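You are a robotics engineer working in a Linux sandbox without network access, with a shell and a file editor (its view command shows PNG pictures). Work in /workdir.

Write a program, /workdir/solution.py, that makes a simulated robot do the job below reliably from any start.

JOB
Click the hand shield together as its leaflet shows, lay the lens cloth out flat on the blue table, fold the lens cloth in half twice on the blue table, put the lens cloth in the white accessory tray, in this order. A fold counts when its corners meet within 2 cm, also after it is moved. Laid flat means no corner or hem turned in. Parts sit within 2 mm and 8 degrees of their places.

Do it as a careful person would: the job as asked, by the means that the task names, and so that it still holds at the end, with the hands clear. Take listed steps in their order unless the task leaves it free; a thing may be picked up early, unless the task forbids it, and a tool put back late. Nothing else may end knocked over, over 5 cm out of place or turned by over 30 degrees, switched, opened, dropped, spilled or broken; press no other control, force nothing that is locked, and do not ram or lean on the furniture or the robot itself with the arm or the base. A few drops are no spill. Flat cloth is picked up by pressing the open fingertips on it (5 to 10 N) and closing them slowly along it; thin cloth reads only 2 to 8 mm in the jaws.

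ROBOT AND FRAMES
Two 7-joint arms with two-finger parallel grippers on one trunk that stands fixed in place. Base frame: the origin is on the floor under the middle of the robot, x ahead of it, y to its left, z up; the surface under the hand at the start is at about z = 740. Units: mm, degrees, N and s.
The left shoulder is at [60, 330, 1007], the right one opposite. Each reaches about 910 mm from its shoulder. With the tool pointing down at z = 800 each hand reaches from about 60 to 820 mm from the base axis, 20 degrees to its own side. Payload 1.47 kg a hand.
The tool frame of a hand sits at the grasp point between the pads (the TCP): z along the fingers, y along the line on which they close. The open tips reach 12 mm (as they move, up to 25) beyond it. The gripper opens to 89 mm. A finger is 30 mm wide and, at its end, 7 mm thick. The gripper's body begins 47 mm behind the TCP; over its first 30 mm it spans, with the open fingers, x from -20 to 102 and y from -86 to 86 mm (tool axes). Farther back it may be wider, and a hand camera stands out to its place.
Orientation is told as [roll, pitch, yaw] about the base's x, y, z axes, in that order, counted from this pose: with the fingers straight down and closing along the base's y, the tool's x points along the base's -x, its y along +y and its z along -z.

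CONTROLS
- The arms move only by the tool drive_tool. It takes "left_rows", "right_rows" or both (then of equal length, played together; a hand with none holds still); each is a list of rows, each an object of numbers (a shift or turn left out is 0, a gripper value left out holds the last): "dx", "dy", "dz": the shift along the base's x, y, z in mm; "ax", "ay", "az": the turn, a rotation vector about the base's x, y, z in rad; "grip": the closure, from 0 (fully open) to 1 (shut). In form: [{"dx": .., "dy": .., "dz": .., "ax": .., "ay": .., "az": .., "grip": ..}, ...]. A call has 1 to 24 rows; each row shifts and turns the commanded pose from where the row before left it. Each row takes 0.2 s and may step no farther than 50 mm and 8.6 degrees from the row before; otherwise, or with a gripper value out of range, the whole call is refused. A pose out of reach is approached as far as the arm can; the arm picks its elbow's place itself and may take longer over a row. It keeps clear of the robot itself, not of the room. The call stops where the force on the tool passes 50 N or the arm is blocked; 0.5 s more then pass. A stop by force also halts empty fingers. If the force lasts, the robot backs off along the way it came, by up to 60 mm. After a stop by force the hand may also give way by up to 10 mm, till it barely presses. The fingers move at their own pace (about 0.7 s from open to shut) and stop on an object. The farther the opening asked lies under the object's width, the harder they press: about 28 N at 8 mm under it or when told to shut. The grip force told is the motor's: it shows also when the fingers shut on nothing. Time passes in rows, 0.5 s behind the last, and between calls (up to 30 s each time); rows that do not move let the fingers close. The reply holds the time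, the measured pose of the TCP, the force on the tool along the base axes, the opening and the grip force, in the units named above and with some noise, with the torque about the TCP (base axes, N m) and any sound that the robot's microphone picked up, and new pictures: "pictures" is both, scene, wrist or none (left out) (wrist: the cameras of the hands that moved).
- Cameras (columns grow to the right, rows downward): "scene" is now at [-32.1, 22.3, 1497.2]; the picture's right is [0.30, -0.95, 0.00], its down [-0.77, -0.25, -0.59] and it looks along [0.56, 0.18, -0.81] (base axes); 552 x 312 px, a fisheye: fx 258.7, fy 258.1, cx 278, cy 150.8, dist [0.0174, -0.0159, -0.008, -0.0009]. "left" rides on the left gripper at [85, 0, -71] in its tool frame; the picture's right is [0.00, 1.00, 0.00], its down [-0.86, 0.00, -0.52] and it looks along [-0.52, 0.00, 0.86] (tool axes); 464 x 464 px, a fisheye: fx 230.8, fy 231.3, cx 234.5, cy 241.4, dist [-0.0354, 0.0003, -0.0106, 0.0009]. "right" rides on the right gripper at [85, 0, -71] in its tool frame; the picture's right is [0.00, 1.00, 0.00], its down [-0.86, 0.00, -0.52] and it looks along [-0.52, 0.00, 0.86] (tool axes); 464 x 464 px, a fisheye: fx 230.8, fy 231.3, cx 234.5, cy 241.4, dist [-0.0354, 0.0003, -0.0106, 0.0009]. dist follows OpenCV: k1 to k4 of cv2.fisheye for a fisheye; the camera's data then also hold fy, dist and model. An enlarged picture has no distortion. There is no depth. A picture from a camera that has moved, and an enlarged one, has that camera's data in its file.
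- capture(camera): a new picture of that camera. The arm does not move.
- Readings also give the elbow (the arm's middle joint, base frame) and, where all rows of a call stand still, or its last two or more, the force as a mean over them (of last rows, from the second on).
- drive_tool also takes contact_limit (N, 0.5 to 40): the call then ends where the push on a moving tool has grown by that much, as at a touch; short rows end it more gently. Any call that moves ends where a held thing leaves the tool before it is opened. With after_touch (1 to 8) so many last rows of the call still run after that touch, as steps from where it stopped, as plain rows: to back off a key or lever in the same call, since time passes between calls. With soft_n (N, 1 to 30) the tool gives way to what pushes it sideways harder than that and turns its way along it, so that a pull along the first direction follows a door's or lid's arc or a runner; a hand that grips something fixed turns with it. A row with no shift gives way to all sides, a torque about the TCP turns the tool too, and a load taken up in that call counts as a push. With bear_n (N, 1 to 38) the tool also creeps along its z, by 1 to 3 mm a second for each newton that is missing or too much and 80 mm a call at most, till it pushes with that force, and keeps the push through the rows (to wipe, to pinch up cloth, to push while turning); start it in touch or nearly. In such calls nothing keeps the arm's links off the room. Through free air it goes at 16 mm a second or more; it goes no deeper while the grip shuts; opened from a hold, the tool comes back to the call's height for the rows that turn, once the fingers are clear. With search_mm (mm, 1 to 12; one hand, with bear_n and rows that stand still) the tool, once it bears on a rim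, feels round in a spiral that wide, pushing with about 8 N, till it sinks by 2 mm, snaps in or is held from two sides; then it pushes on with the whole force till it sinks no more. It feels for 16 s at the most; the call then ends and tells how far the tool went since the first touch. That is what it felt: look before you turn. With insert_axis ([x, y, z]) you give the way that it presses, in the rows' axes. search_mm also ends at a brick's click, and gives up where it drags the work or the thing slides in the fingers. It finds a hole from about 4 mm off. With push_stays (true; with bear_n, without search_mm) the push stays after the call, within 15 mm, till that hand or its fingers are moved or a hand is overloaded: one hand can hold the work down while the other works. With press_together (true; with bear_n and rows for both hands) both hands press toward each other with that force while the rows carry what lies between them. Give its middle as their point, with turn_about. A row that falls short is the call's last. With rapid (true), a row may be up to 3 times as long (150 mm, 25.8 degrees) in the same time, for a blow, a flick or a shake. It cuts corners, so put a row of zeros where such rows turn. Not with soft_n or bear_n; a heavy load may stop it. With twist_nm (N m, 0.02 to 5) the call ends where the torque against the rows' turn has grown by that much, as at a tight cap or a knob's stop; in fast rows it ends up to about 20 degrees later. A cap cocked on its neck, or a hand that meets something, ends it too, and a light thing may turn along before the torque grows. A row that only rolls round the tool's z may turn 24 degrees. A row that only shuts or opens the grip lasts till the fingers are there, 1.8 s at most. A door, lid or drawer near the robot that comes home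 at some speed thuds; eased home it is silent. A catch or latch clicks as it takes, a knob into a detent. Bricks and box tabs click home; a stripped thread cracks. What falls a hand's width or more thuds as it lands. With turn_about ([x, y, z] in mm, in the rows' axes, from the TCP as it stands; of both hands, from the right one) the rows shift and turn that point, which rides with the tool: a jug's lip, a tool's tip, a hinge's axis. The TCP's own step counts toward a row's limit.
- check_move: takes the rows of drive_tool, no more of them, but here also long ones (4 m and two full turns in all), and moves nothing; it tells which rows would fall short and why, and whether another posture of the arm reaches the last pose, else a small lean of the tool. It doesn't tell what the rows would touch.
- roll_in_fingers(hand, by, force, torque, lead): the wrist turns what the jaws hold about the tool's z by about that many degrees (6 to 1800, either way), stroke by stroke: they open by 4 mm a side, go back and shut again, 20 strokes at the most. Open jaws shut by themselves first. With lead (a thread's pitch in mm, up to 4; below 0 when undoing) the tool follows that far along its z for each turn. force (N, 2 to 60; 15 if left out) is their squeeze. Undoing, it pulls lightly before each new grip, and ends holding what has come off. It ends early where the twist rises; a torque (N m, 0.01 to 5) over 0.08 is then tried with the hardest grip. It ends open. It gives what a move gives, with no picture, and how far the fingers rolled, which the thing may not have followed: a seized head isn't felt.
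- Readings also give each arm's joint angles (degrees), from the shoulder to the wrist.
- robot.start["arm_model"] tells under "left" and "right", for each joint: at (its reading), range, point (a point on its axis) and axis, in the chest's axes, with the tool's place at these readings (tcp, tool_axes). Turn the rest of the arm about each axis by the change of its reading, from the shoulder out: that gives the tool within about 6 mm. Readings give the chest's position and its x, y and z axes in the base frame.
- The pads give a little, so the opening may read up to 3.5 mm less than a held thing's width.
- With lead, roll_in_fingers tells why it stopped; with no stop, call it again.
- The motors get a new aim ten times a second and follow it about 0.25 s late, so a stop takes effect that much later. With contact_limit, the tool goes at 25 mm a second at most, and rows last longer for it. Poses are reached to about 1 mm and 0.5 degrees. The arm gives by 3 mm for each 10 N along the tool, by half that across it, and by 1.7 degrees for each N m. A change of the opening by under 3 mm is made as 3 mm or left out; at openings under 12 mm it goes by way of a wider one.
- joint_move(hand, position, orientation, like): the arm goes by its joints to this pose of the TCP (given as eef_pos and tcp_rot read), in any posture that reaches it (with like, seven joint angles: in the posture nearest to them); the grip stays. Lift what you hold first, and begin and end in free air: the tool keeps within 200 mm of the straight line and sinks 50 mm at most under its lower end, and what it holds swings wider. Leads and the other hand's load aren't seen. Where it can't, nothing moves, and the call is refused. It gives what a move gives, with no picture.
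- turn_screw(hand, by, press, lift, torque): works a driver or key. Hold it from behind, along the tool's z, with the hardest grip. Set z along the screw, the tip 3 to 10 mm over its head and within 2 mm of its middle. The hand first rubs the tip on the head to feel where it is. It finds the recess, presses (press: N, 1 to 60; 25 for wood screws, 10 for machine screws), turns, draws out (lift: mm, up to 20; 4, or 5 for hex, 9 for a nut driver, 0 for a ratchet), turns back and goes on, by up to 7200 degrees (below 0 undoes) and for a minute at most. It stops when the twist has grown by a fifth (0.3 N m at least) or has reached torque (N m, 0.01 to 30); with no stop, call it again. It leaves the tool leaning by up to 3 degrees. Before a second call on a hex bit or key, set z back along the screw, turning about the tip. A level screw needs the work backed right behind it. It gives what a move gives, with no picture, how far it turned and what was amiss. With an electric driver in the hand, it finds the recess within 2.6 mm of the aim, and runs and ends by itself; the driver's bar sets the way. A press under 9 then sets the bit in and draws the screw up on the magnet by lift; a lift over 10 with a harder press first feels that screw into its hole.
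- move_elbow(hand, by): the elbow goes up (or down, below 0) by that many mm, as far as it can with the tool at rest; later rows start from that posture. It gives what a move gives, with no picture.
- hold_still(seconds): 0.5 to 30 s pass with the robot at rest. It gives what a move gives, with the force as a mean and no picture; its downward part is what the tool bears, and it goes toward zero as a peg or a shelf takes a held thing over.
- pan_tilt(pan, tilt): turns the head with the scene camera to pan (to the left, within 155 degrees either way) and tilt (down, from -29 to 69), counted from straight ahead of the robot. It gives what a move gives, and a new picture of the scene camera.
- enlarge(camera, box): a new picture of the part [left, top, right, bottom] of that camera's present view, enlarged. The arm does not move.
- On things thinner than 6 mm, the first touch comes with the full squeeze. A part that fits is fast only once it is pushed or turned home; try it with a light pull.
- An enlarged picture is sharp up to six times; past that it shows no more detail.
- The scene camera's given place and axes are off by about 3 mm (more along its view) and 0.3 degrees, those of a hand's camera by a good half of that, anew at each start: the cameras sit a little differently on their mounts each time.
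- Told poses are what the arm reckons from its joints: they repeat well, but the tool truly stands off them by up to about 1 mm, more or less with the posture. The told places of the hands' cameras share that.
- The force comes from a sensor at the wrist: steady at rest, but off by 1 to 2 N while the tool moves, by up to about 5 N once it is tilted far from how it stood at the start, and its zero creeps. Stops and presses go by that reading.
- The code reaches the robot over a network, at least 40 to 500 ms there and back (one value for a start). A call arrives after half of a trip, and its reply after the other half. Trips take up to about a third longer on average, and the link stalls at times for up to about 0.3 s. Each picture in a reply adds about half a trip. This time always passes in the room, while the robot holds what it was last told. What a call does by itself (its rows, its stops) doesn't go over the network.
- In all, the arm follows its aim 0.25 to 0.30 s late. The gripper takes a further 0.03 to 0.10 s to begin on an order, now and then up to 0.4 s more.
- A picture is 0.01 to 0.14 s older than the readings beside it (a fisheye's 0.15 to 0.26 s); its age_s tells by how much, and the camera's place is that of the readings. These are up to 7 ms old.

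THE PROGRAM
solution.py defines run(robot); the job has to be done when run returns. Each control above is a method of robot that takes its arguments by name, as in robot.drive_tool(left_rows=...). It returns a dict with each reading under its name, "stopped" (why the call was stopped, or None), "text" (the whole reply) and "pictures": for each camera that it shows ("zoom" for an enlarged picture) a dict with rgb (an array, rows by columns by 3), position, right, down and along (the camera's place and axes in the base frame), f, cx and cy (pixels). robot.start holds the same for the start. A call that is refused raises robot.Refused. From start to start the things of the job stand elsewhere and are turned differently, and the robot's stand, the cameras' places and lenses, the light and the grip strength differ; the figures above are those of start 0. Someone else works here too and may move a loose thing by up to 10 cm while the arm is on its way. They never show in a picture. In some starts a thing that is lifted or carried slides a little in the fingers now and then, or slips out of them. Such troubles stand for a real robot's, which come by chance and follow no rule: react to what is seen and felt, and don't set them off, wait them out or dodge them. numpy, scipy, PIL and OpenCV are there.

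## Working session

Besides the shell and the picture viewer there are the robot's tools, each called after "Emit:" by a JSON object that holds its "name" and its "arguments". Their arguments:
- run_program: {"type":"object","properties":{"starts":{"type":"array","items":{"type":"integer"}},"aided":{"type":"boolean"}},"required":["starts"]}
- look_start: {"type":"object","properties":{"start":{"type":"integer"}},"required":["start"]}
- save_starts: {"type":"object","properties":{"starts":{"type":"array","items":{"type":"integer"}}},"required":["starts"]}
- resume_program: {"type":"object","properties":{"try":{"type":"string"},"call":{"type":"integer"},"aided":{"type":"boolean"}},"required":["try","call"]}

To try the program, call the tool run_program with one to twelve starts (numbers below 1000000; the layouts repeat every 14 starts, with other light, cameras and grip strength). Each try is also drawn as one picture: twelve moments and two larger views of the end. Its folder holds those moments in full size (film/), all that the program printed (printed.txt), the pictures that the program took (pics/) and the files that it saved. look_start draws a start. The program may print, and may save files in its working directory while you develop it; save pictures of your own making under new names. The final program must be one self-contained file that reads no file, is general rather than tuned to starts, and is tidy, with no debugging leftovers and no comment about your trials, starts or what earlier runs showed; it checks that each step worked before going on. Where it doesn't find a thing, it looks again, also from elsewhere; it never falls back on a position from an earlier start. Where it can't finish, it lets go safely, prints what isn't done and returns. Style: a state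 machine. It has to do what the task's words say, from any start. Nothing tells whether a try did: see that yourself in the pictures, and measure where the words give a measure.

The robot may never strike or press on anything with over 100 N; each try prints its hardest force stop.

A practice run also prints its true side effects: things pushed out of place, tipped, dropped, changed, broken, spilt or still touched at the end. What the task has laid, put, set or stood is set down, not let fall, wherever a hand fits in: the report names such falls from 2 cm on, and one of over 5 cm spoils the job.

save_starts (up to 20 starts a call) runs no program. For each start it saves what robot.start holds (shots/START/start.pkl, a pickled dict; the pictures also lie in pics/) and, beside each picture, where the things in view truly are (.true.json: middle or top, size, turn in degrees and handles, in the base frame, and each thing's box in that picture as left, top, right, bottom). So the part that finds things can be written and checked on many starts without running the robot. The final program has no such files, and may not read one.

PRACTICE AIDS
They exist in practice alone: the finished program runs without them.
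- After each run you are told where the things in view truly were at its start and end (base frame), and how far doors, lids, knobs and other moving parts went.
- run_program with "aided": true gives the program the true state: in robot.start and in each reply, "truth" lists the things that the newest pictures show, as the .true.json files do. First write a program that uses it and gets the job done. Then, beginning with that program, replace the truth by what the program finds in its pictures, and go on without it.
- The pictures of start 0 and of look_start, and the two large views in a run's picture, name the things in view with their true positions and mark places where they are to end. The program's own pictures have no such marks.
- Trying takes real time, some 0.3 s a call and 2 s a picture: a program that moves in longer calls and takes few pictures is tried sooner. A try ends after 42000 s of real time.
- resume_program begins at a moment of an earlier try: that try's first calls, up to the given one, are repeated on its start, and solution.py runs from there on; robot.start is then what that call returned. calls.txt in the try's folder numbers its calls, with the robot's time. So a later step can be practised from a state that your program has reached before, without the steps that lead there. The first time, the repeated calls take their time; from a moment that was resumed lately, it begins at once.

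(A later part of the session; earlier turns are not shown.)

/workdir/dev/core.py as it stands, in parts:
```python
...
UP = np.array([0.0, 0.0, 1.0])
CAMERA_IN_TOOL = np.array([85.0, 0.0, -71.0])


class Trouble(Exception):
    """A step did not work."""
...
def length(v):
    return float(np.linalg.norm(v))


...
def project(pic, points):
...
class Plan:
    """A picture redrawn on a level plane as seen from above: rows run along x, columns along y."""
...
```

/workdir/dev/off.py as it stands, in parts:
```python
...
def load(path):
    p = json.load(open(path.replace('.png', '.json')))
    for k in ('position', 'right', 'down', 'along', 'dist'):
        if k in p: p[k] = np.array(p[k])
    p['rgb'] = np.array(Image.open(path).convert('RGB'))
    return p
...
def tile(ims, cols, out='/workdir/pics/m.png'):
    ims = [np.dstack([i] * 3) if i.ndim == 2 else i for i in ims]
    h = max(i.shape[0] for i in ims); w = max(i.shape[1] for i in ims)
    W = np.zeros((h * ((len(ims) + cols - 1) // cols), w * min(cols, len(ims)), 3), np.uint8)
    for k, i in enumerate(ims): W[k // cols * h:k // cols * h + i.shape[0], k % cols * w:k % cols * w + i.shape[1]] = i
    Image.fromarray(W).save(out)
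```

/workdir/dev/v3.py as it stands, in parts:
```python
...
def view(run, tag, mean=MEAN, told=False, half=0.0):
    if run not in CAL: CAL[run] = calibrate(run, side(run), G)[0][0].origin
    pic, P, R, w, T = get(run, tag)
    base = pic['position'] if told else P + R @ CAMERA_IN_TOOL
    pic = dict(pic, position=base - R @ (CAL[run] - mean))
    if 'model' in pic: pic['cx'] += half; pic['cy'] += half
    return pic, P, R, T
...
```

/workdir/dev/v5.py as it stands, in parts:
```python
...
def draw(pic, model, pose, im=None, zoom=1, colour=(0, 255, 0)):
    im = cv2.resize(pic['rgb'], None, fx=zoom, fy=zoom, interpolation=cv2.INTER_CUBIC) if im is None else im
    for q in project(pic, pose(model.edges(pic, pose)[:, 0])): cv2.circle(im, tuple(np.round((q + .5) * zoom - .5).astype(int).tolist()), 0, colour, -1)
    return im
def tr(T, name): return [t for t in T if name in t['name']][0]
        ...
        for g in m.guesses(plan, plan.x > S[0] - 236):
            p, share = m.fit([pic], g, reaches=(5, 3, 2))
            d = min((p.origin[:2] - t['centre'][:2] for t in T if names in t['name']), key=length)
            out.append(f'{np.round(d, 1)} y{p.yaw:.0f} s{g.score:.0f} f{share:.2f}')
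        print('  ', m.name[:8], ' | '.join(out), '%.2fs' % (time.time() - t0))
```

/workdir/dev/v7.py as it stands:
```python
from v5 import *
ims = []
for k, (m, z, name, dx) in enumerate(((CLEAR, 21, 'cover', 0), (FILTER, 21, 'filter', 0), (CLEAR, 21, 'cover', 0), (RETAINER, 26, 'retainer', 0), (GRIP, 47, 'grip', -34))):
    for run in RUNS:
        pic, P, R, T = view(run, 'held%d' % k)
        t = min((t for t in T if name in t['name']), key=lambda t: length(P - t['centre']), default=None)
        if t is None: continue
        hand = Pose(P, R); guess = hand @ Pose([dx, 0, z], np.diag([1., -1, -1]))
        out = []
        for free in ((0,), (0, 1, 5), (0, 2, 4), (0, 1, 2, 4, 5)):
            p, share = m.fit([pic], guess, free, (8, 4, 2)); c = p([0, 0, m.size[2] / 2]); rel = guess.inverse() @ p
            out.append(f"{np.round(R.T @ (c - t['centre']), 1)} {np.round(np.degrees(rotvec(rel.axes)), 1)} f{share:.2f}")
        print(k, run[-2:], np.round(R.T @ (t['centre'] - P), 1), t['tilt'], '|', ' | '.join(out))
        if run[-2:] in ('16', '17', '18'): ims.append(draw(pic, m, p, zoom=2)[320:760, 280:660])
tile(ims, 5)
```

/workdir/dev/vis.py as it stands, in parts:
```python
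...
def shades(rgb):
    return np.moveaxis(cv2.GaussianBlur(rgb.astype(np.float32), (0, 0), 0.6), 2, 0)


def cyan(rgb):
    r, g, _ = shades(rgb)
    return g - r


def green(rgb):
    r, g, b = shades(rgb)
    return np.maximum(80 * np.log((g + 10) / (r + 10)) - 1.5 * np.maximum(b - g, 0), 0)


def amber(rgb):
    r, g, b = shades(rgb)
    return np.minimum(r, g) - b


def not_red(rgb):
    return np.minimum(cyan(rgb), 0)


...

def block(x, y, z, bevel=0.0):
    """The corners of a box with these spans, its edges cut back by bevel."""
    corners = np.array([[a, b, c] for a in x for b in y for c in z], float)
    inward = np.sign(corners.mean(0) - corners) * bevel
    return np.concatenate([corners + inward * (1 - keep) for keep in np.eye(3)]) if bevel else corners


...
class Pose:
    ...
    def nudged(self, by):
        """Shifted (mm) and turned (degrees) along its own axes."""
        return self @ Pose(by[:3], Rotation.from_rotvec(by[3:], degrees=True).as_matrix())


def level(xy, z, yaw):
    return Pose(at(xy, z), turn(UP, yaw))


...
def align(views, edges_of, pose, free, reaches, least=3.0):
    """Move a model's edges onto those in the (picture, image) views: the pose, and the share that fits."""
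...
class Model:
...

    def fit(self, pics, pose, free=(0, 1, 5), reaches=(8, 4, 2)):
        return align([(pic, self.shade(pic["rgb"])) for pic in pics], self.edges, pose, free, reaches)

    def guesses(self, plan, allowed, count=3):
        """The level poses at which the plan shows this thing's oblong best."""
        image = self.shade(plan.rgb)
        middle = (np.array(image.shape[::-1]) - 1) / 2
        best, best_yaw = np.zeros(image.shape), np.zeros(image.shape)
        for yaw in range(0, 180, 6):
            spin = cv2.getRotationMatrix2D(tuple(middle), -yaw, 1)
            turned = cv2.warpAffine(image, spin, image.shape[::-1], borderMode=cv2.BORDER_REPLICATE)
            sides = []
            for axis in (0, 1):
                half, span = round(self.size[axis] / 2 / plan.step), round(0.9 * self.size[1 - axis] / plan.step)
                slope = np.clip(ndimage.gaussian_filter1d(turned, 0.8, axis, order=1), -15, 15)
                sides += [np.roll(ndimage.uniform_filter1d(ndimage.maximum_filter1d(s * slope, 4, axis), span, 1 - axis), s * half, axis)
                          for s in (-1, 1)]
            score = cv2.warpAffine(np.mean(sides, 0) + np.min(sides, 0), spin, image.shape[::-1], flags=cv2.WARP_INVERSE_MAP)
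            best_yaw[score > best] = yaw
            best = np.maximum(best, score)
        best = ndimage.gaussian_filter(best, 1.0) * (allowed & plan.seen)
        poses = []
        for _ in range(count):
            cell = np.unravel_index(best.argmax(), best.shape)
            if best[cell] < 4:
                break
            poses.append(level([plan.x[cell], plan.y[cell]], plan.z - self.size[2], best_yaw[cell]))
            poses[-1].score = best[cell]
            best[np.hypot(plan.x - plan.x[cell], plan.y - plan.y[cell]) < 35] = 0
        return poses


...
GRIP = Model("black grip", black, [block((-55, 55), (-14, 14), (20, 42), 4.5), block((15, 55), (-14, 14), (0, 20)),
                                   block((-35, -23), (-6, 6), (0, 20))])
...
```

```bash
cd /workdir; for r in 16 19; do grep -h -A14 'retainer.* press' runs/024_start$r/log.txt | tail -14 | cut -c1-220 | sed 's/ J\[[-0-9,]*\]//g'; echo; done; grep -h -B4 -A2 'left the tool' runs/024*/log.txt | cut -c1-260 | sed 's/ J\[[-0-9,]*\]//g'; cat dev/fake.py
```

```text
t167.6 l [596.6,213.4,825.0] [-1.2,0.4,88.2] F[-0.1,0.2,0.2] T[-0.03,-0.02,0.0] w35.5/0.2  
t169.5 l [597.6,296.4,840.0] [-1.1,0.4,88.2] F[-0.4,0.1,-0.4] T[-0.02,-0.06,0.01] w35.5/0.0  
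t171.3  
t-1.0  0.47 times; it has an f, cx and cy of its own
    clear cover glass [615.0, 211.0, 771.0] -90.0 10 [765.0, 777.0]
    dark green filter glass [602.0, 212.0, 763.0] -91.0 0 [762.0, 765.0]
    clear cover glass [603.0, 211.0, 760.0] -91.0 0 [759.0, 762.0]
    yellow glass retainer [609.0, 211.0, 780.0] 85.0 10 [767.0, 793.0]
    hand shield [556.0, 212.0, 766.0] -91.0 0 [750.0, 782.0]
t172.9 l [597.1,297.7,869.9] [-1.1,0.4,88.2] F[-0.3,-0.4,-0.5] T[0.06,-0.04,0.0] w49.5/0.0  
t176.1 l [364.1,205.6,868.4] [1.6,-0.1,179.9] F[0.1,0.0,-0.3] T[0.0,0.02,0.0] w49.5/0.1  
t176.9  
t-1.0  1.56 times; it has an f, cx and cy of its own
t180.1 l [379.5,120.5,855.2] [1.2,-0.3,-90.1] F[-0.1,-0.1,0.1] T[0.01,-0.02,0.01] w49.5/0.0  

t162.1 r [651.3,58.5,828.0] [0.3,0.3,-91.7] F[-0.6,0.3,-1.7] T[-0.06,-0.06,0.0] w36.5/0.1  
t163.9 r [652.9,-24.8,845.8] [0.6,0.4,-91.7] F[0.1,0.0,0.3] T[0.01,0.01,0.0] w36.5/0.1  
t165.6  
t-1.0  0.47 times; it has an f, cx and cy of its own
    clear cover glass [648.0, 53.0, 770.0] -92.0 9 [765.0, 776.0]
    dark green filter glass [655.0, 53.0, 763.0] -92.0 0 [762.0, 765.0]
    clear cover glass [655.0, 52.0, 760.0] -92.0 0 [759.0, 762.0]
    yellow glass retainer [661.0, 64.0, 779.0] 88.0 2 [772.0, 786.0]
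    hand shield [608.0, 54.0, 766.0] -92.0 0 [750.0, 782.0]
t166.7 r [652.3,-25.4,876.3] [0.6,0.4,-91.7] F[-0.1,0.3,0.5] T[-0.05,0.0,-0.01] w50.6/0.1  
t169.7 r [417.8,53.7,874.1] [-0.5,-0.1,-179.8] F[-0.2,-0.5,0.5] T[0.06,-0.01,0.0] w50.6/0.0  
t170.5  
t-1.0  1.65 times; it has an f, cx and cy of its own
t173.5 r [433.1,-30.3,861.8] [-0.5,0.0,-89.8] F[-0.1,0.0,0.0] T[-0.02,-0.01,-0.01] w50.6/0.0  

    black shield grip [459.0, 212.0, 780.0] -89.0 12 [748.0, 812.0]
    hand shield [557.0, 212.0, 766.0] -91.0 0 [750.0, 782.0]
t208.3 l [503.3,211.4,860.6] [1.2,-0.3,-179.9] F[-0.7,-0.2,0.2] T[0.03,-0.1,0.01] w50.5/0.1  
t209.2 l [503.5,212.0,835.7] [1.2,-0.4,-179.9] F[0.2,-0.2,-0.5] T[0.04,0.03,0.0] w50.5/0.0  
t210.4 l [503.0,211.7,835.5] [1.5,-0.3,179.9] F[0.0,0.2,-0.3] T[-0.03,-0.01,0.01] w0.0/19.6 stopped in row 1 (left hand): the held thing left the tool; the comman 
t211.8 l [503.5,211.4,829.4] [1.5,-0.3,179.9] F[0.0,0.2,1.3] T[-0.04,-0.04,0.01] w0.0/19.9 stopped in row 1 (left hand): the force on the tool changed by as much 
t213.1 l [503.9,211.1,829.2] [1.6,-0.2,179.9] F[0.2,0.5,4.8] T[-0.06,-0.01,0.01] w0.0/20.1  
--
t75.2 r [645.5,-81.5,849.2] [0.1,-0.1,-89.9] F[0.2,-0.2,-0.1] T[0.04,0.03,-0.02] w50.7/18.7  
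t76.9  
t-1.0  taken
glass 2 offset [1.5 0. ]
t78.7 r [646.5,4.9,830.0] [0.2,-0.1,-90.0] F[0.3,-0.1,0.0] T[0.03,0.03,-0.01] w46.2/0.1 stopped in row 2 (right hand): the held thing left the tool; the comma 
t79.6 r [647.4,5.1,813.5] [0.2,-0.1,-90.0] F[0.1,-0.1,-0.1] T[0.03,0.01,0.0] w46.2/0.0 stopped in row 1 (right hand): the held thing left the tool; the comma 
t80.5 r [646.9,5.1,802.4] [0.2,-0.1,-90.0] F[-0.1,-0.1,0.1] T[0.04,-0.03,-0.01] w46.2/0.1  
t81.8 r [648.2,5.6,798.2] [0.4,0.0,-90.0] F[-0.5,-0.1,0.9] T[0.01,0.0,-0.02] w46.2/0.0 stopped in row 1 (right hand): the force on the tool changed by as muc 
import sys, pickle; sys.path.insert(0,'/workdir'); sys.path.insert(0,'/workdir/dev')
import numpy as np, solution as S, clear
from core import *
S.log = lambda *a: None; S.peek = lambda *a, **k: None; S.Rig.note = S._note
class Fake:
    """Kinematic stand-in: reports reach, joint margins and clearance between the arms."""
    class Refused(Exception): pass
    def __init__(self, k, grip=4.2):
        self.start = pickle.load(open(f'/workdir/shots/{k}/start.pkl', 'rb')); self.s = dict(self.start); self.grip = grip
        self.m = {h: Kinematics(self.start['arm_model'][h], np.array(self.start['chest position']), self.start['chest axes']) for h in ('left', 'right')}
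        self.J = {h: np.radians(self.start[h + '_joint angles']) for h in self.m}; self.pose = {h: self.m[h].forward(self.J[h])[:2] for h in self.m}; self.t = 0; self.quiet = False
    def reply(self):
        for h in self.m:
            self.s[h + '_eef_pos'] = list(self.pose[h][0]); self.s[h + '_tcp_rot'] = angles_of(self.pose[h][1]); self.s[h + '_joint angles'] = list(np.degrees(self.J[h]))
        return dict(self.s, stopped=None, text='')
    def joint_move(self, hand, position, orientation, like=None):
        R = Rotation.from_euler('xyz', orientation, degrees=True).as_matrix() @ DOWN
        self.pose[hand] = np.array(position), R; self.J[hand] = self.m[hand].posture(*self.pose[hand]); self.t += 3
        print('  joint_move', hand, np.round(position)); return self.reply()
    def drive_tool(self, left_rows=None, right_rows=None, **o):
        rows = {h: r for h, r in (('left', left_rows), ('right', right_rows)) if r}; worst = {h: 999 for h in rows}; g = (999,); low = {h: 999 for h in rows}
        for i in range(len(next(iter(rows.values())))):
            self.t += .2
            for h, r in rows.items():
                r = r[i]; d = np.array([r.get(k, 0) for k in ('dx', 'dy', 'dz', 'ax', 'ay', 'az')], float)
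                assert length(d[:3]) <= 50 and length(d[3:]) <= .1501, d
                P, R = self.pose[h]; self.pose[h] = P + d[:3], Rotation.from_rotvec(d[3:]).as_matrix() @ R
                if 'grip' in r: self.s[h + '_grip_width'] = max(self.grip, 88.8 * (1 - r['grip']))
                seed = self.J[h].copy(); seed[2] *= .7; j = self.m[h].solve(*self.pose[h], seed)
                if j is None: worst[h] = -999
                else: self.J[h] = j; worst[h] = min(worst[h], self.m[h].margin(j))
            g = min(g, clear.gap(self.m['left'], self.J['left'], self.m['right'], self.J['right']) + (str(np.round(self.pose['right'][0] - self.o).astype(int)),))
        if 'bear_n' in o:
            for h in rows:
                P, R = self.pose[h]; self.pose[h] = P - UP * (P[2] + 25 * R[2, 2] - 13 * abs(R[2, 0]) - 740), R
        self.t += .7
        if not self.quiet and 'bear_n' not in o: print('  t%.0f' % self.t, ' '.join('%s %s lean %d margin %d J%s' % (h[0], np.round(self.pose[h][0] + 25 * self.pose[h][1][:, 2] - self.o).astype(int), np.degrees(np.arccos(min(1, -self.pose[h][1][2, 2]))), worst[h], np.degrees(self.J[h])[[2, 4, 5, 6]].astype(int)) for h in rows), 'gap', g)
        return self.reply()
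ZONES = {0: (320, 322.5), 1: (370, 172.5), 7: (370, 122.5)}
def make(k):
    f = Fake(k); f.o = np.r_[ZONES[k], 740]; rig = S.Rig(f); rig.note(f.reply()); rig.left.sync(); rig.right.sync()
    return f, rig, S.Cloth(rig, *ZONES[k])
```

```bash
cd /workdir/dev; python3 - <<'E'
s = open('core.py').read()
s = s.replace('''CAMERA_IN_TOOL = np.array([85.0, 0.0, -71.0])
''', '''CAMERA_IN_TOOL = np.array([85.0, 0.0, -71.0])
STILL = [{}, {}]
TABLE = 740.0
''')
open('core.py', 'w').write(s)
s = open('vis.py').read()
a = s.index('def cyan'); b = s.index('def amber')
s = s[:a] + '''def cyan(rgb):
    r, g, b = shades(rgb)
    return np.minimum(g, b) - r


def green(rgb):
    r, g, b = shades(rgb)
    return g - r - b / 2


''' + s[b:]
s = s.replace('''    return np.minimum(cyan(rgb), 0)
''', '''    r, g, _ = shades(rgb)
    return np.minimum(g - r, 0)
''')
s = s.replace('''def block(''', '''def red(rgb):
    r, g, b = shades(rgb)
    return r > 1.4 * np.maximum(g, b) + 5


def biggest(mask):
    labels, count = ndimage.label(mask)
    return labels == 1 + np.bincount(labels.ravel())[1:].argmax() if count else mask


def block(''', 1)
s = s.replace('''    def fit(self, pics, pose, free=(0, 1, 5), reaches=(8, 4, 2)):
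        return align([(pic, self.shade(pic["rgb"])) for pic in pics], self.edges, pose, free, reaches)
''', '''    def fit(self, pic, pose, free=(0, 1, 5), reaches=(8, 4, 2), front=np.inf):
        """The pose and the share of the outline that fits; with front, of so many mm at the +x end alone."""
        def edges_of(view, trial):
            edges = self.edges(view, trial)
            return edges[edges[:, 0, 0] > self.size[0] / 2 - front]
        return align([(pic, self.shade(pic["rgb"]))], edges_of, pose, free, reaches)
''')
s = s.replace("            poses[-1].score = best[cell]\n", "")
open('vis.py', 'w').write(s)
s = open('v5.py').read().replace("m.fit([pic]", "m.fit(pic").replace(" s{g.score:.0f}", ""); open('v5.py','w').write(s)
s = open('v7.py').read().replace("m.fit([pic]", "m.fit(pic"); open('v7.py','w').write(s)
E
python3 v5.py | grep -E "dark|clear"
cat > v8.py <<'E'
from v5 import *
ims = []
for k in list(range(16)) + [24, 28, 38, 1400, 1410]:
    s = pickle.load(open(f'/workdir/shots/{k}/start.pkl', 'rb')); pic = s['pictures']['scene']
    pic = {k: np.array(v) if isinstance(v, list) else v for k, v in pic.items()}
    plan = Plan(pic, (600, 100), (300, 550), 765, 4.0); m = biggest(ndimage.binary_opening(red(plan.rgb) & plan.seen, iterations=2))
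    S = {0: (554, 208), 1: (604, 58), 7: (604, 8)}[0 if k % 14 in (0, 2, 3, 6, 9, 10) else 7 if k % 14 in (7, 11) else 1]
    print(k, m.sum() * 16, np.round(np.array([plan.x[m].mean(), plan.y[m].mean()]) - S))
    im = plan.rgb.copy(); im[m ^ ndimage.binary_erosion(m)] = (0, 255, 0); ims.append(im[::-1, ::-1])
tile(ims, 6)
E
python3 v8.py
```

```text
   clear co [-0.  -0.1] y90 f1.00 | [-0.2  0.2] y90 f1.00 | [-79.   -1.4] y90 f0.50 0.30s
   dark gre [-0.1 -0.2] y90 f1.00 | [78.2 -1.2] y90 f0.74 | [-81.7   0.5] y90 f0.70 0.32s
   clear co [1.8 0.9] y90 f0.58 | [0.9 0.6] y90 f0.87 | [-78.2  -0.7] y90 f0.55 0.35s
   dark gre [1.  0.3] y90 f1.00 | [79.4 -2. ] y90 f0.67 | [-81.1   1.3] y90 f0.64 0.26s
   clear co [-78.7  -0.8] y90 f0.75 | [0.4 0.7] y90 f0.99 | [ 0.8 -0.2] y90 f1.00 0.32s
   dark gre [0.8 0.2] y90 f0.98 | [-79.4   1.4] y90 f0.76 | [78.9  0.5] y90 f0.67 0.28s
   clear co [ 1.4 -0.8] y90 f1.00 | [1.1 0. ] y90 f1.00 | [-77.6  -1.6] y90 f0.50 0.37s
   dark gre [ 1.3 -0.4] y90 f1.00 | [-80.    0.5] y89 f0.83 | [79.6 -2.5] y89 f0.56 0.34s
   clear co [ 0.1 -0. ] y90 f0.99 | [ 0.  -0.1] y90 f1.00 | [-79.   -1.2] y90 f0.50 0.28s
   dark gre [ 0.2 -0.2] y90 f1.00 | [82.9  1.2] y90 f0.54 | [-80.7   0.5] y90 f0.72 0.33s
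   clear co [0.6 0.2] y90 f1.00 | [-0.1  0.2] y90 f1.00 | [-78.6  -0.9] y90 f0.50 0.35s
   dark gre [0.5 0.1] y90 f1.00 | [-81.1   0.4] y90 f0.71 | [79.1  1.2] y90 f0.75 0.32s
   clear co [-1.4 -0.1] y90 f1.00 | [-0.7  0.2] y90 f1.00 | [-79.8  -1.4] y90 f0.49 0.35s
   dark gre [-0.9 -0.1] y90 f1.00 | [-81.7   0.5] y89 f0.82 | [77.6 -2.1] y90 f0.50 0.36s
   clear co [-0.   0.6] y90 f1.00 | [0.4 0.4] y90 f1.00 | [-78.6  -0.8] y90 f0.50 0.31s
   dark gre [0.5 0.2] y90 f1.00 | [-81.    0.9] y89 f0.70 | [78.5  1.6] y90 f0.73 0.33s
0 49664 [-9.  4.]
1 52416 [1. 5.]
2 48544 [-2.  6.]
3 48096 [-6.  0.]
4 48912 [-1.  3.]
5 51824 [7. 6.]
6 51616 [3. 8.]
7 52912 [ 9. -4.]
8 52064 [-2.  6.]
9 52416 [11.  8.]
10 50960 [1. 8.]
11 49792 [-11.   5.]
12 49808 [-8.  0.]
13 52976 [ 3. -2.]
14 11792 [ 82. -54.]
15 51136 [-1. -2.]
24 50896 [ 0. -1.]
28 52928 [-0.  4.]
38 47392 [1. 5.]
1400 50640 [ 0. -1.]
1410 52016 [2. 4.]
```

View /workdir/pics/m.png

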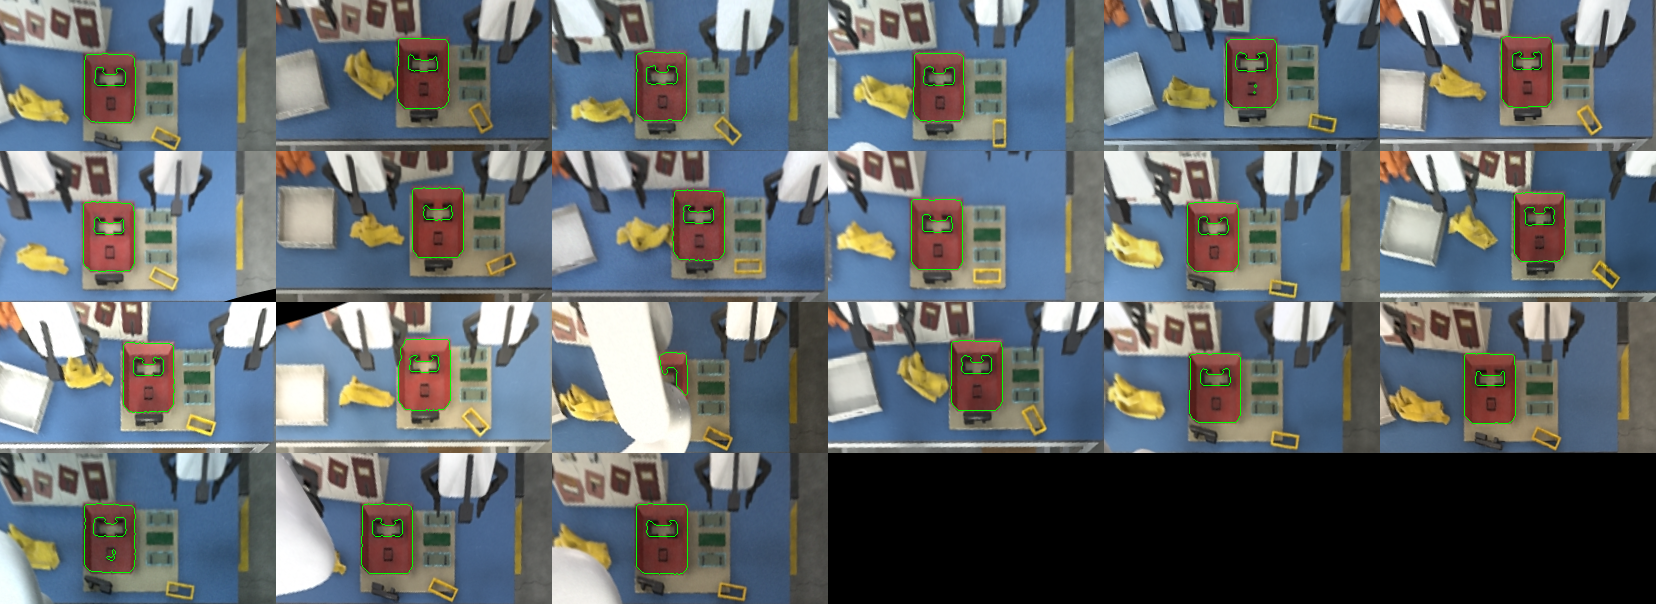

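```bash
cd /workdir/dev; sed -i 's/    return np.minimum(g, b) - r$/    return (g + b) \/ 2 - r/' vis.py; python3 v5.py | grep -E "clear"
cat > v9.py <<'E'
from v5 import *
def stances(guess):
    for yaw in (guess.yaw, guess.yaw + 180):
        yield level(guess.origin, 750, yaw), (0, 1, 5)
        for roll in (90, -90):
            yield level(guess.origin, 764, yaw).nudged([0, 0, 0, roll, 0, 0]).nudged([0, 0, -21, 0, 0, 0]), (0, 2, 4)
ims = []
def test(pic, near, label):
    plan = Plan(pic, near, 110, 783, 2.0); g = GRIP.guesses(plan, plan.seen, 1)
    if not g: print(label, 'none'); return
    t0 = time.time(); fits = []
    for p, free in stances(g[0]):
        k = pic['f'] / length(pic['position'] - p.origin)
        p, s = GRIP.fit(pic, p, free, (8 * k, 4 * k, 2 * k)); p2, s2 = GRIP.fit(pic, p, range(6), (3 * k, 2 * k, 1.5 * k)); fits.append((s, s2, p, p2))
    print(label, ' '.join('%.2f/%.2f' % f[:2] for f in fits), '%.1fs' % (time.time() - t0))
    s, s2, p, p2 = max(fits, key=lambda f: f[1]); print('     ', np.round(p([0, 0, 21])), np.round(p2([0, 0, 21])), round(p2.yaw), round(p2.tilt), 'cam', np.round(pic['position'] - p([0, 0, 21])))
    u, v = project(pic, p([0, 0, 21])).astype(int); h = int(85 * k); z = 400 / (2 * h)
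    ims.append(draw(pic, GRIP, p2, zoom=z)[max(0, int((v - h) * z)):int((v + h) * z), max(0, int((u - h) * z)):int((u + h) * z)])
for run in RUNS[:3]:
    for tag in ('gripside', 'survey'):
        pic, P, R, T = view(run, tag); test(pic, tr(T, 'grip')['centre'], run + tag + str(tr(T, 'grip')['centre']))
for r, c in ((0, (346, 214)), (10, (374, 258))):
    for n in ('013', '019', '025', '032'):
        test(load(f'/workdir/runs/004_start{r}/pics/{n}_zoom.png'), c, f'{r} {n}')
tile(ims, 4)
E
python3 v9.py
```

```text
   clear co [ 0.  -0.1] y90 f1.00 | [-0.3  0.1] y90 f1.00 | [-78.9  -1.4] y90 f0.50 0.29s
   clear co [1.  0.2] y90 f1.00 | [1.4 0.2] y90 f1.00 | [-78.1  -1.1] y90 f0.50 0.32s
   clear co [-78.6  -0.8] y90 f0.64 | [0.4 0.7] y90 f0.99 | [ 0.8 -0.2] y90 f1.00 0.32s
   clear co [ 1.5 -0.9] y90 f1.00 | [ 1.1 -0.1] y90 f1.00 | [-77.6  -1.6] y90 f0.50 0.30s
   clear co [-78.9  -1.3] y90 f0.50 | [ 0.1 -0. ] y90 f0.99 | [ 0.  -0.2] y90 f1.00 0.33s
   clear co [0.7 0.2] y90 f1.00 | [-0.   0.2] y90 f1.00 | [-78.5  -1.1] y90 f0.50 0.33s
   clear co [-1.  -0.3] y90 f1.00 | [-0.9  0. ] y90 f1.00 | [-79.8  -1.4] y90 f0.49 0.30s
   clear co [-0.   0.5] y90 f1.00 | [0.5 0.4] y90 f0.99 | [-78.5  -0.9] y90 f0.50 0.29s
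024_start16gripside[384.0, 205.0, 771.0] 0.98/0.95 0.24/0.46 0.33/0.53 0.70/0.71 0.35/0.51 0.24/0.31 0.7s
      [383. 205. 771.] [383. 205. 770.] 89 1 cam [ 63.   2. 165.]
024_start16survey[384.0, 205.0, 771.0] 0.94/0.96 0.40/0.54 0.52/0.54 0.54/0.71 0.39/0.58 0.32/0.49 0.7s
      [384. 206. 771.] [383. 206. 768.] 90 1 cam [118. -83. 335.]
024_start17gripside[384.0, 205.0, 771.0] 0.98/0.96 0.32/0.33 0.36/0.49 0.74/0.73 0.36/0.51 0.25/0.26 0.7s
      [384. 205. 771.] [384. 205. 771.] 89 2 cam [ 68.  -3. 182.]
024_start17survey[384.0, 205.0, 771.0] 0.95/0.97 0.36/0.42 0.50/0.44 0.57/0.69 0.43/0.49 0.32/0.49 0.7s
      [384. 206. 771.] [384. 206. 770.] 90 1 cam [118. -84. 340.]
024_start18gripside[434.0, 55.0, 771.0] 0.98/0.98 0.31/0.44 0.29/0.32 0.74/0.73 0.39/0.48 0.21/0.34 0.7s
      [434.  55. 771.] [434.  55. 771.] 89 1 cam [ 70.  -0. 178.]
024_start18survey[434.0, 55.0, 771.0] 0.88/0.93 0.30/0.50 0.46/0.47 0.51/0.69 0.45/0.56 0.36/0.57 0.7s
      [435.  57. 771.] [433.  58. 765.] 89 2 cam [118. -83. 337.]
0 013 0.32/0.27 0.28/0.41 0.29/0.32 0.22/0.20 0.26/0.29 0.27/0.31 0.8s
      [338. 217. 764.] [337. 220. 765.] 59 72 cam [-77.  -4. 191.]
0 019 0.40/0.38 0.22/0.20 0.22/0.19 0.40/0.42 0.21/0.24 0.15/0.22 0.6s
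      [442. 208. 771.] [444. 209. 772.] 0 2 cam [-254.    4.  131.]
0 025 0.51/0.65 0.49/0.47 0.58/0.81 0.50/0.53 0.49/0.57 0.38/0.42 0.7s
      [346. 210. 764.] [345. 214. 761.] 77 105 cam [   0. -142.  151.]
0 032 0.39/0.47 0.18/0.22 0.37/0.43 0.37/0.52 0.37/0.40 0.27/0.26 0.7s
      [362. 220. 771.] [365. 222. 784.] -108 17 cam [ 67.  -8. 185.]
10 013 0.42/0.48 0.53/0.53 0.41/0.43 0.36/0.62 0.38/0.42 0.85/0.82 0.7s
      [374. 256. 764.] [374. 256. 762.] -106 88 cam [-83.   2. 194.]
10 019 0.23/0.53 0.17/0.21 0.29/0.31 0.37/0.36 0.21/0.27 0.24/0.35 0.7s
      [490. 216. 771.] [505. 207. 754.] -6 14 cam [-273.   43.  133.]
10 025 0.42/0.44 0.40/0.41 0.31/0.38 0.28/0.33 0.37/0.34 0.48/0.80 0.7s
      [377. 255. 764.] [377. 257. 765.] -105 89 cam [  -4. -140.  154.]
10 032 0.33/0.35 0.23/0.27 0.44/0.51 0.34/0.43 0.41/0.42 0.22/0.35 0.7s
      [393. 255. 764.] [392. 256. 765.] 74 99 cam [ 63.   4. 194.]
```

View /workdir/pics/m.png

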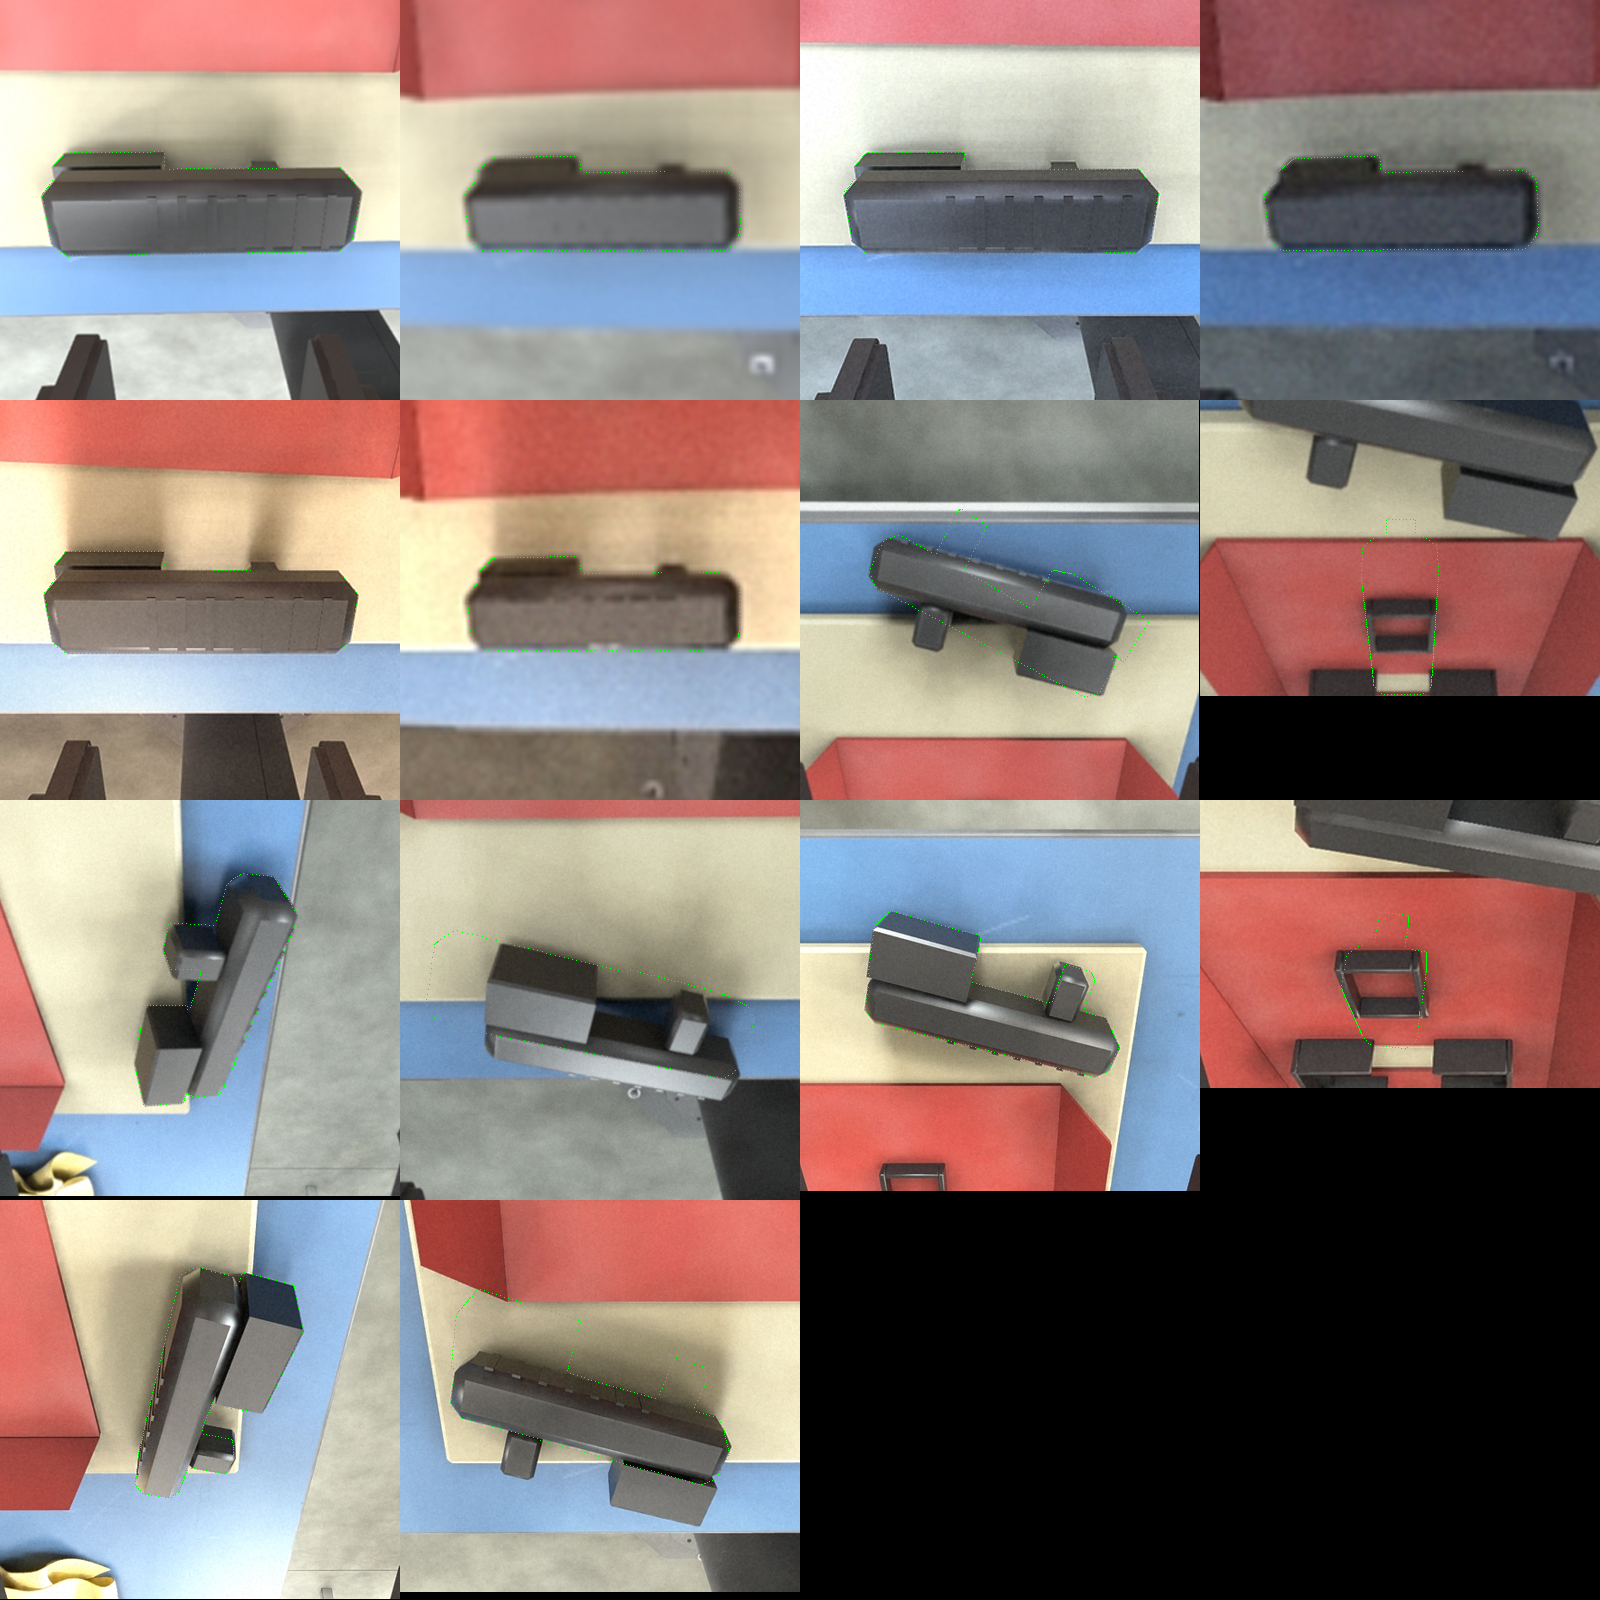

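```bash
cd /workdir/dev; python3 - <<'E'
s = open('v9.py').read()
s = s.replace("""            yield level(guess.origin, 764, yaw).nudged([0, 0, 0, roll, 0, 0]).nudged([0, 0, -21, 0, 0, 0]), (0, 2, 4)""",
"""            for h in (12, 30): yield level(guess.origin, 764, yaw).nudged([0, 0, 0, roll, 0, 0]).nudged([0, 0, -h, 0, 0, 0]), (0, 2, 4)""")
s = s.replace("(8 * k, 4 * k, 2 * k)); p2", "(12 * k, 8 * k, 4 * k)); p2").replace("(3 * k, 2 * k, 1.5 * k)", "(4 * k, 3 * k, 2 * k, 1.5 * k)").replace("('013', '019', '025', '032')", "('013', '025', '032')").replace("RUNS[:3]", "RUNS[:1]")
open('v9.py', 'w').write(s)
E
python3 v9.py
```

```text
024_start16gripside[384.0, 205.0, 771.0] 0.98/0.95 0.28/0.43 0.34/0.39 0.40/0.31 0.41/0.49 0.75/0.72 0.32/0.26 0.48/0.51 0.32/0.37 0.33/0.35 1.3s
      [383. 205. 771.] [383. 205. 770.] 89 1 cam [ 63.   2. 165.]
024_start16survey[384.0, 205.0, 771.0] 0.99/0.96 0.31/0.50 0.38/0.56 0.45/0.60 0.38/0.42 0.59/0.66 0.42/0.51 0.47/0.57 0.54/0.49 0.33/0.47 1.5s
      [384. 206. 771.] [383. 207. 768.] 90 0 cam [118. -83. 335.]
0 013 0.44/0.32 0.40/0.35 0.39/0.25 0.28/0.16 0.57/0.74 0.30/0.23 0.32/0.25 0.38/0.29 0.45/0.29 0.38/0.29 1.4s
      [347. 215. 764.] [347. 214. 758.] 75 107 cam [-86.  -2. 191.]
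0 025 0.55/0.38 0.38/0.27 0.58/0.49 0.70/0.82 0.33/0.41 0.45/0.38 0.62/0.57 0.39/0.35 0.24/0.23 0.51/0.46 1.3s
      [346. 212. 764.] [345. 214. 761.] 77 105 cam [  -0. -143.  151.]
0 032 0.55/0.68 0.29/0.28 0.42/0.49 0.41/0.49 0.41/0.51 0.57/0.45 0.42/0.40 0.40/0.41 0.29/0.26 0.42/0.37 1.4s
      [358. 206. 771.] [353. 209. 763.] 76 9 cam [ 71.   6. 185.]
10 013 0.47/0.34 0.33/0.22 0.60/0.54 0.51/0.46 0.39/0.31 0.44/0.33 0.60/0.41 0.45/0.30 0.50/0.46 0.89/0.82 1.4s
      [374. 256. 764.] [374. 256. 762.] -106 88 cam [-82.   2. 194.]
10 025 0.46/0.55 0.39/0.27 0.65/0.46 0.52/0.41 0.54/0.41 0.40/0.62 0.52/0.46 0.54/0.46 0.43/0.37 0.76/0.77 1.3s
      [376. 258. 764.] [377. 257. 764.] -105 89 cam [  -3. -143.  154.]
10 032 0.44/0.48 0.33/0.26 0.59/0.53 0.44/0.40 0.56/0.51 0.40/0.38 0.49/0.40 0.53/0.44 0.33/0.27 0.87/0.76 1.3s
      [374. 260. 764.] [373. 260. 763.] -106 90 cam [ 82.  -2. 194.]
```

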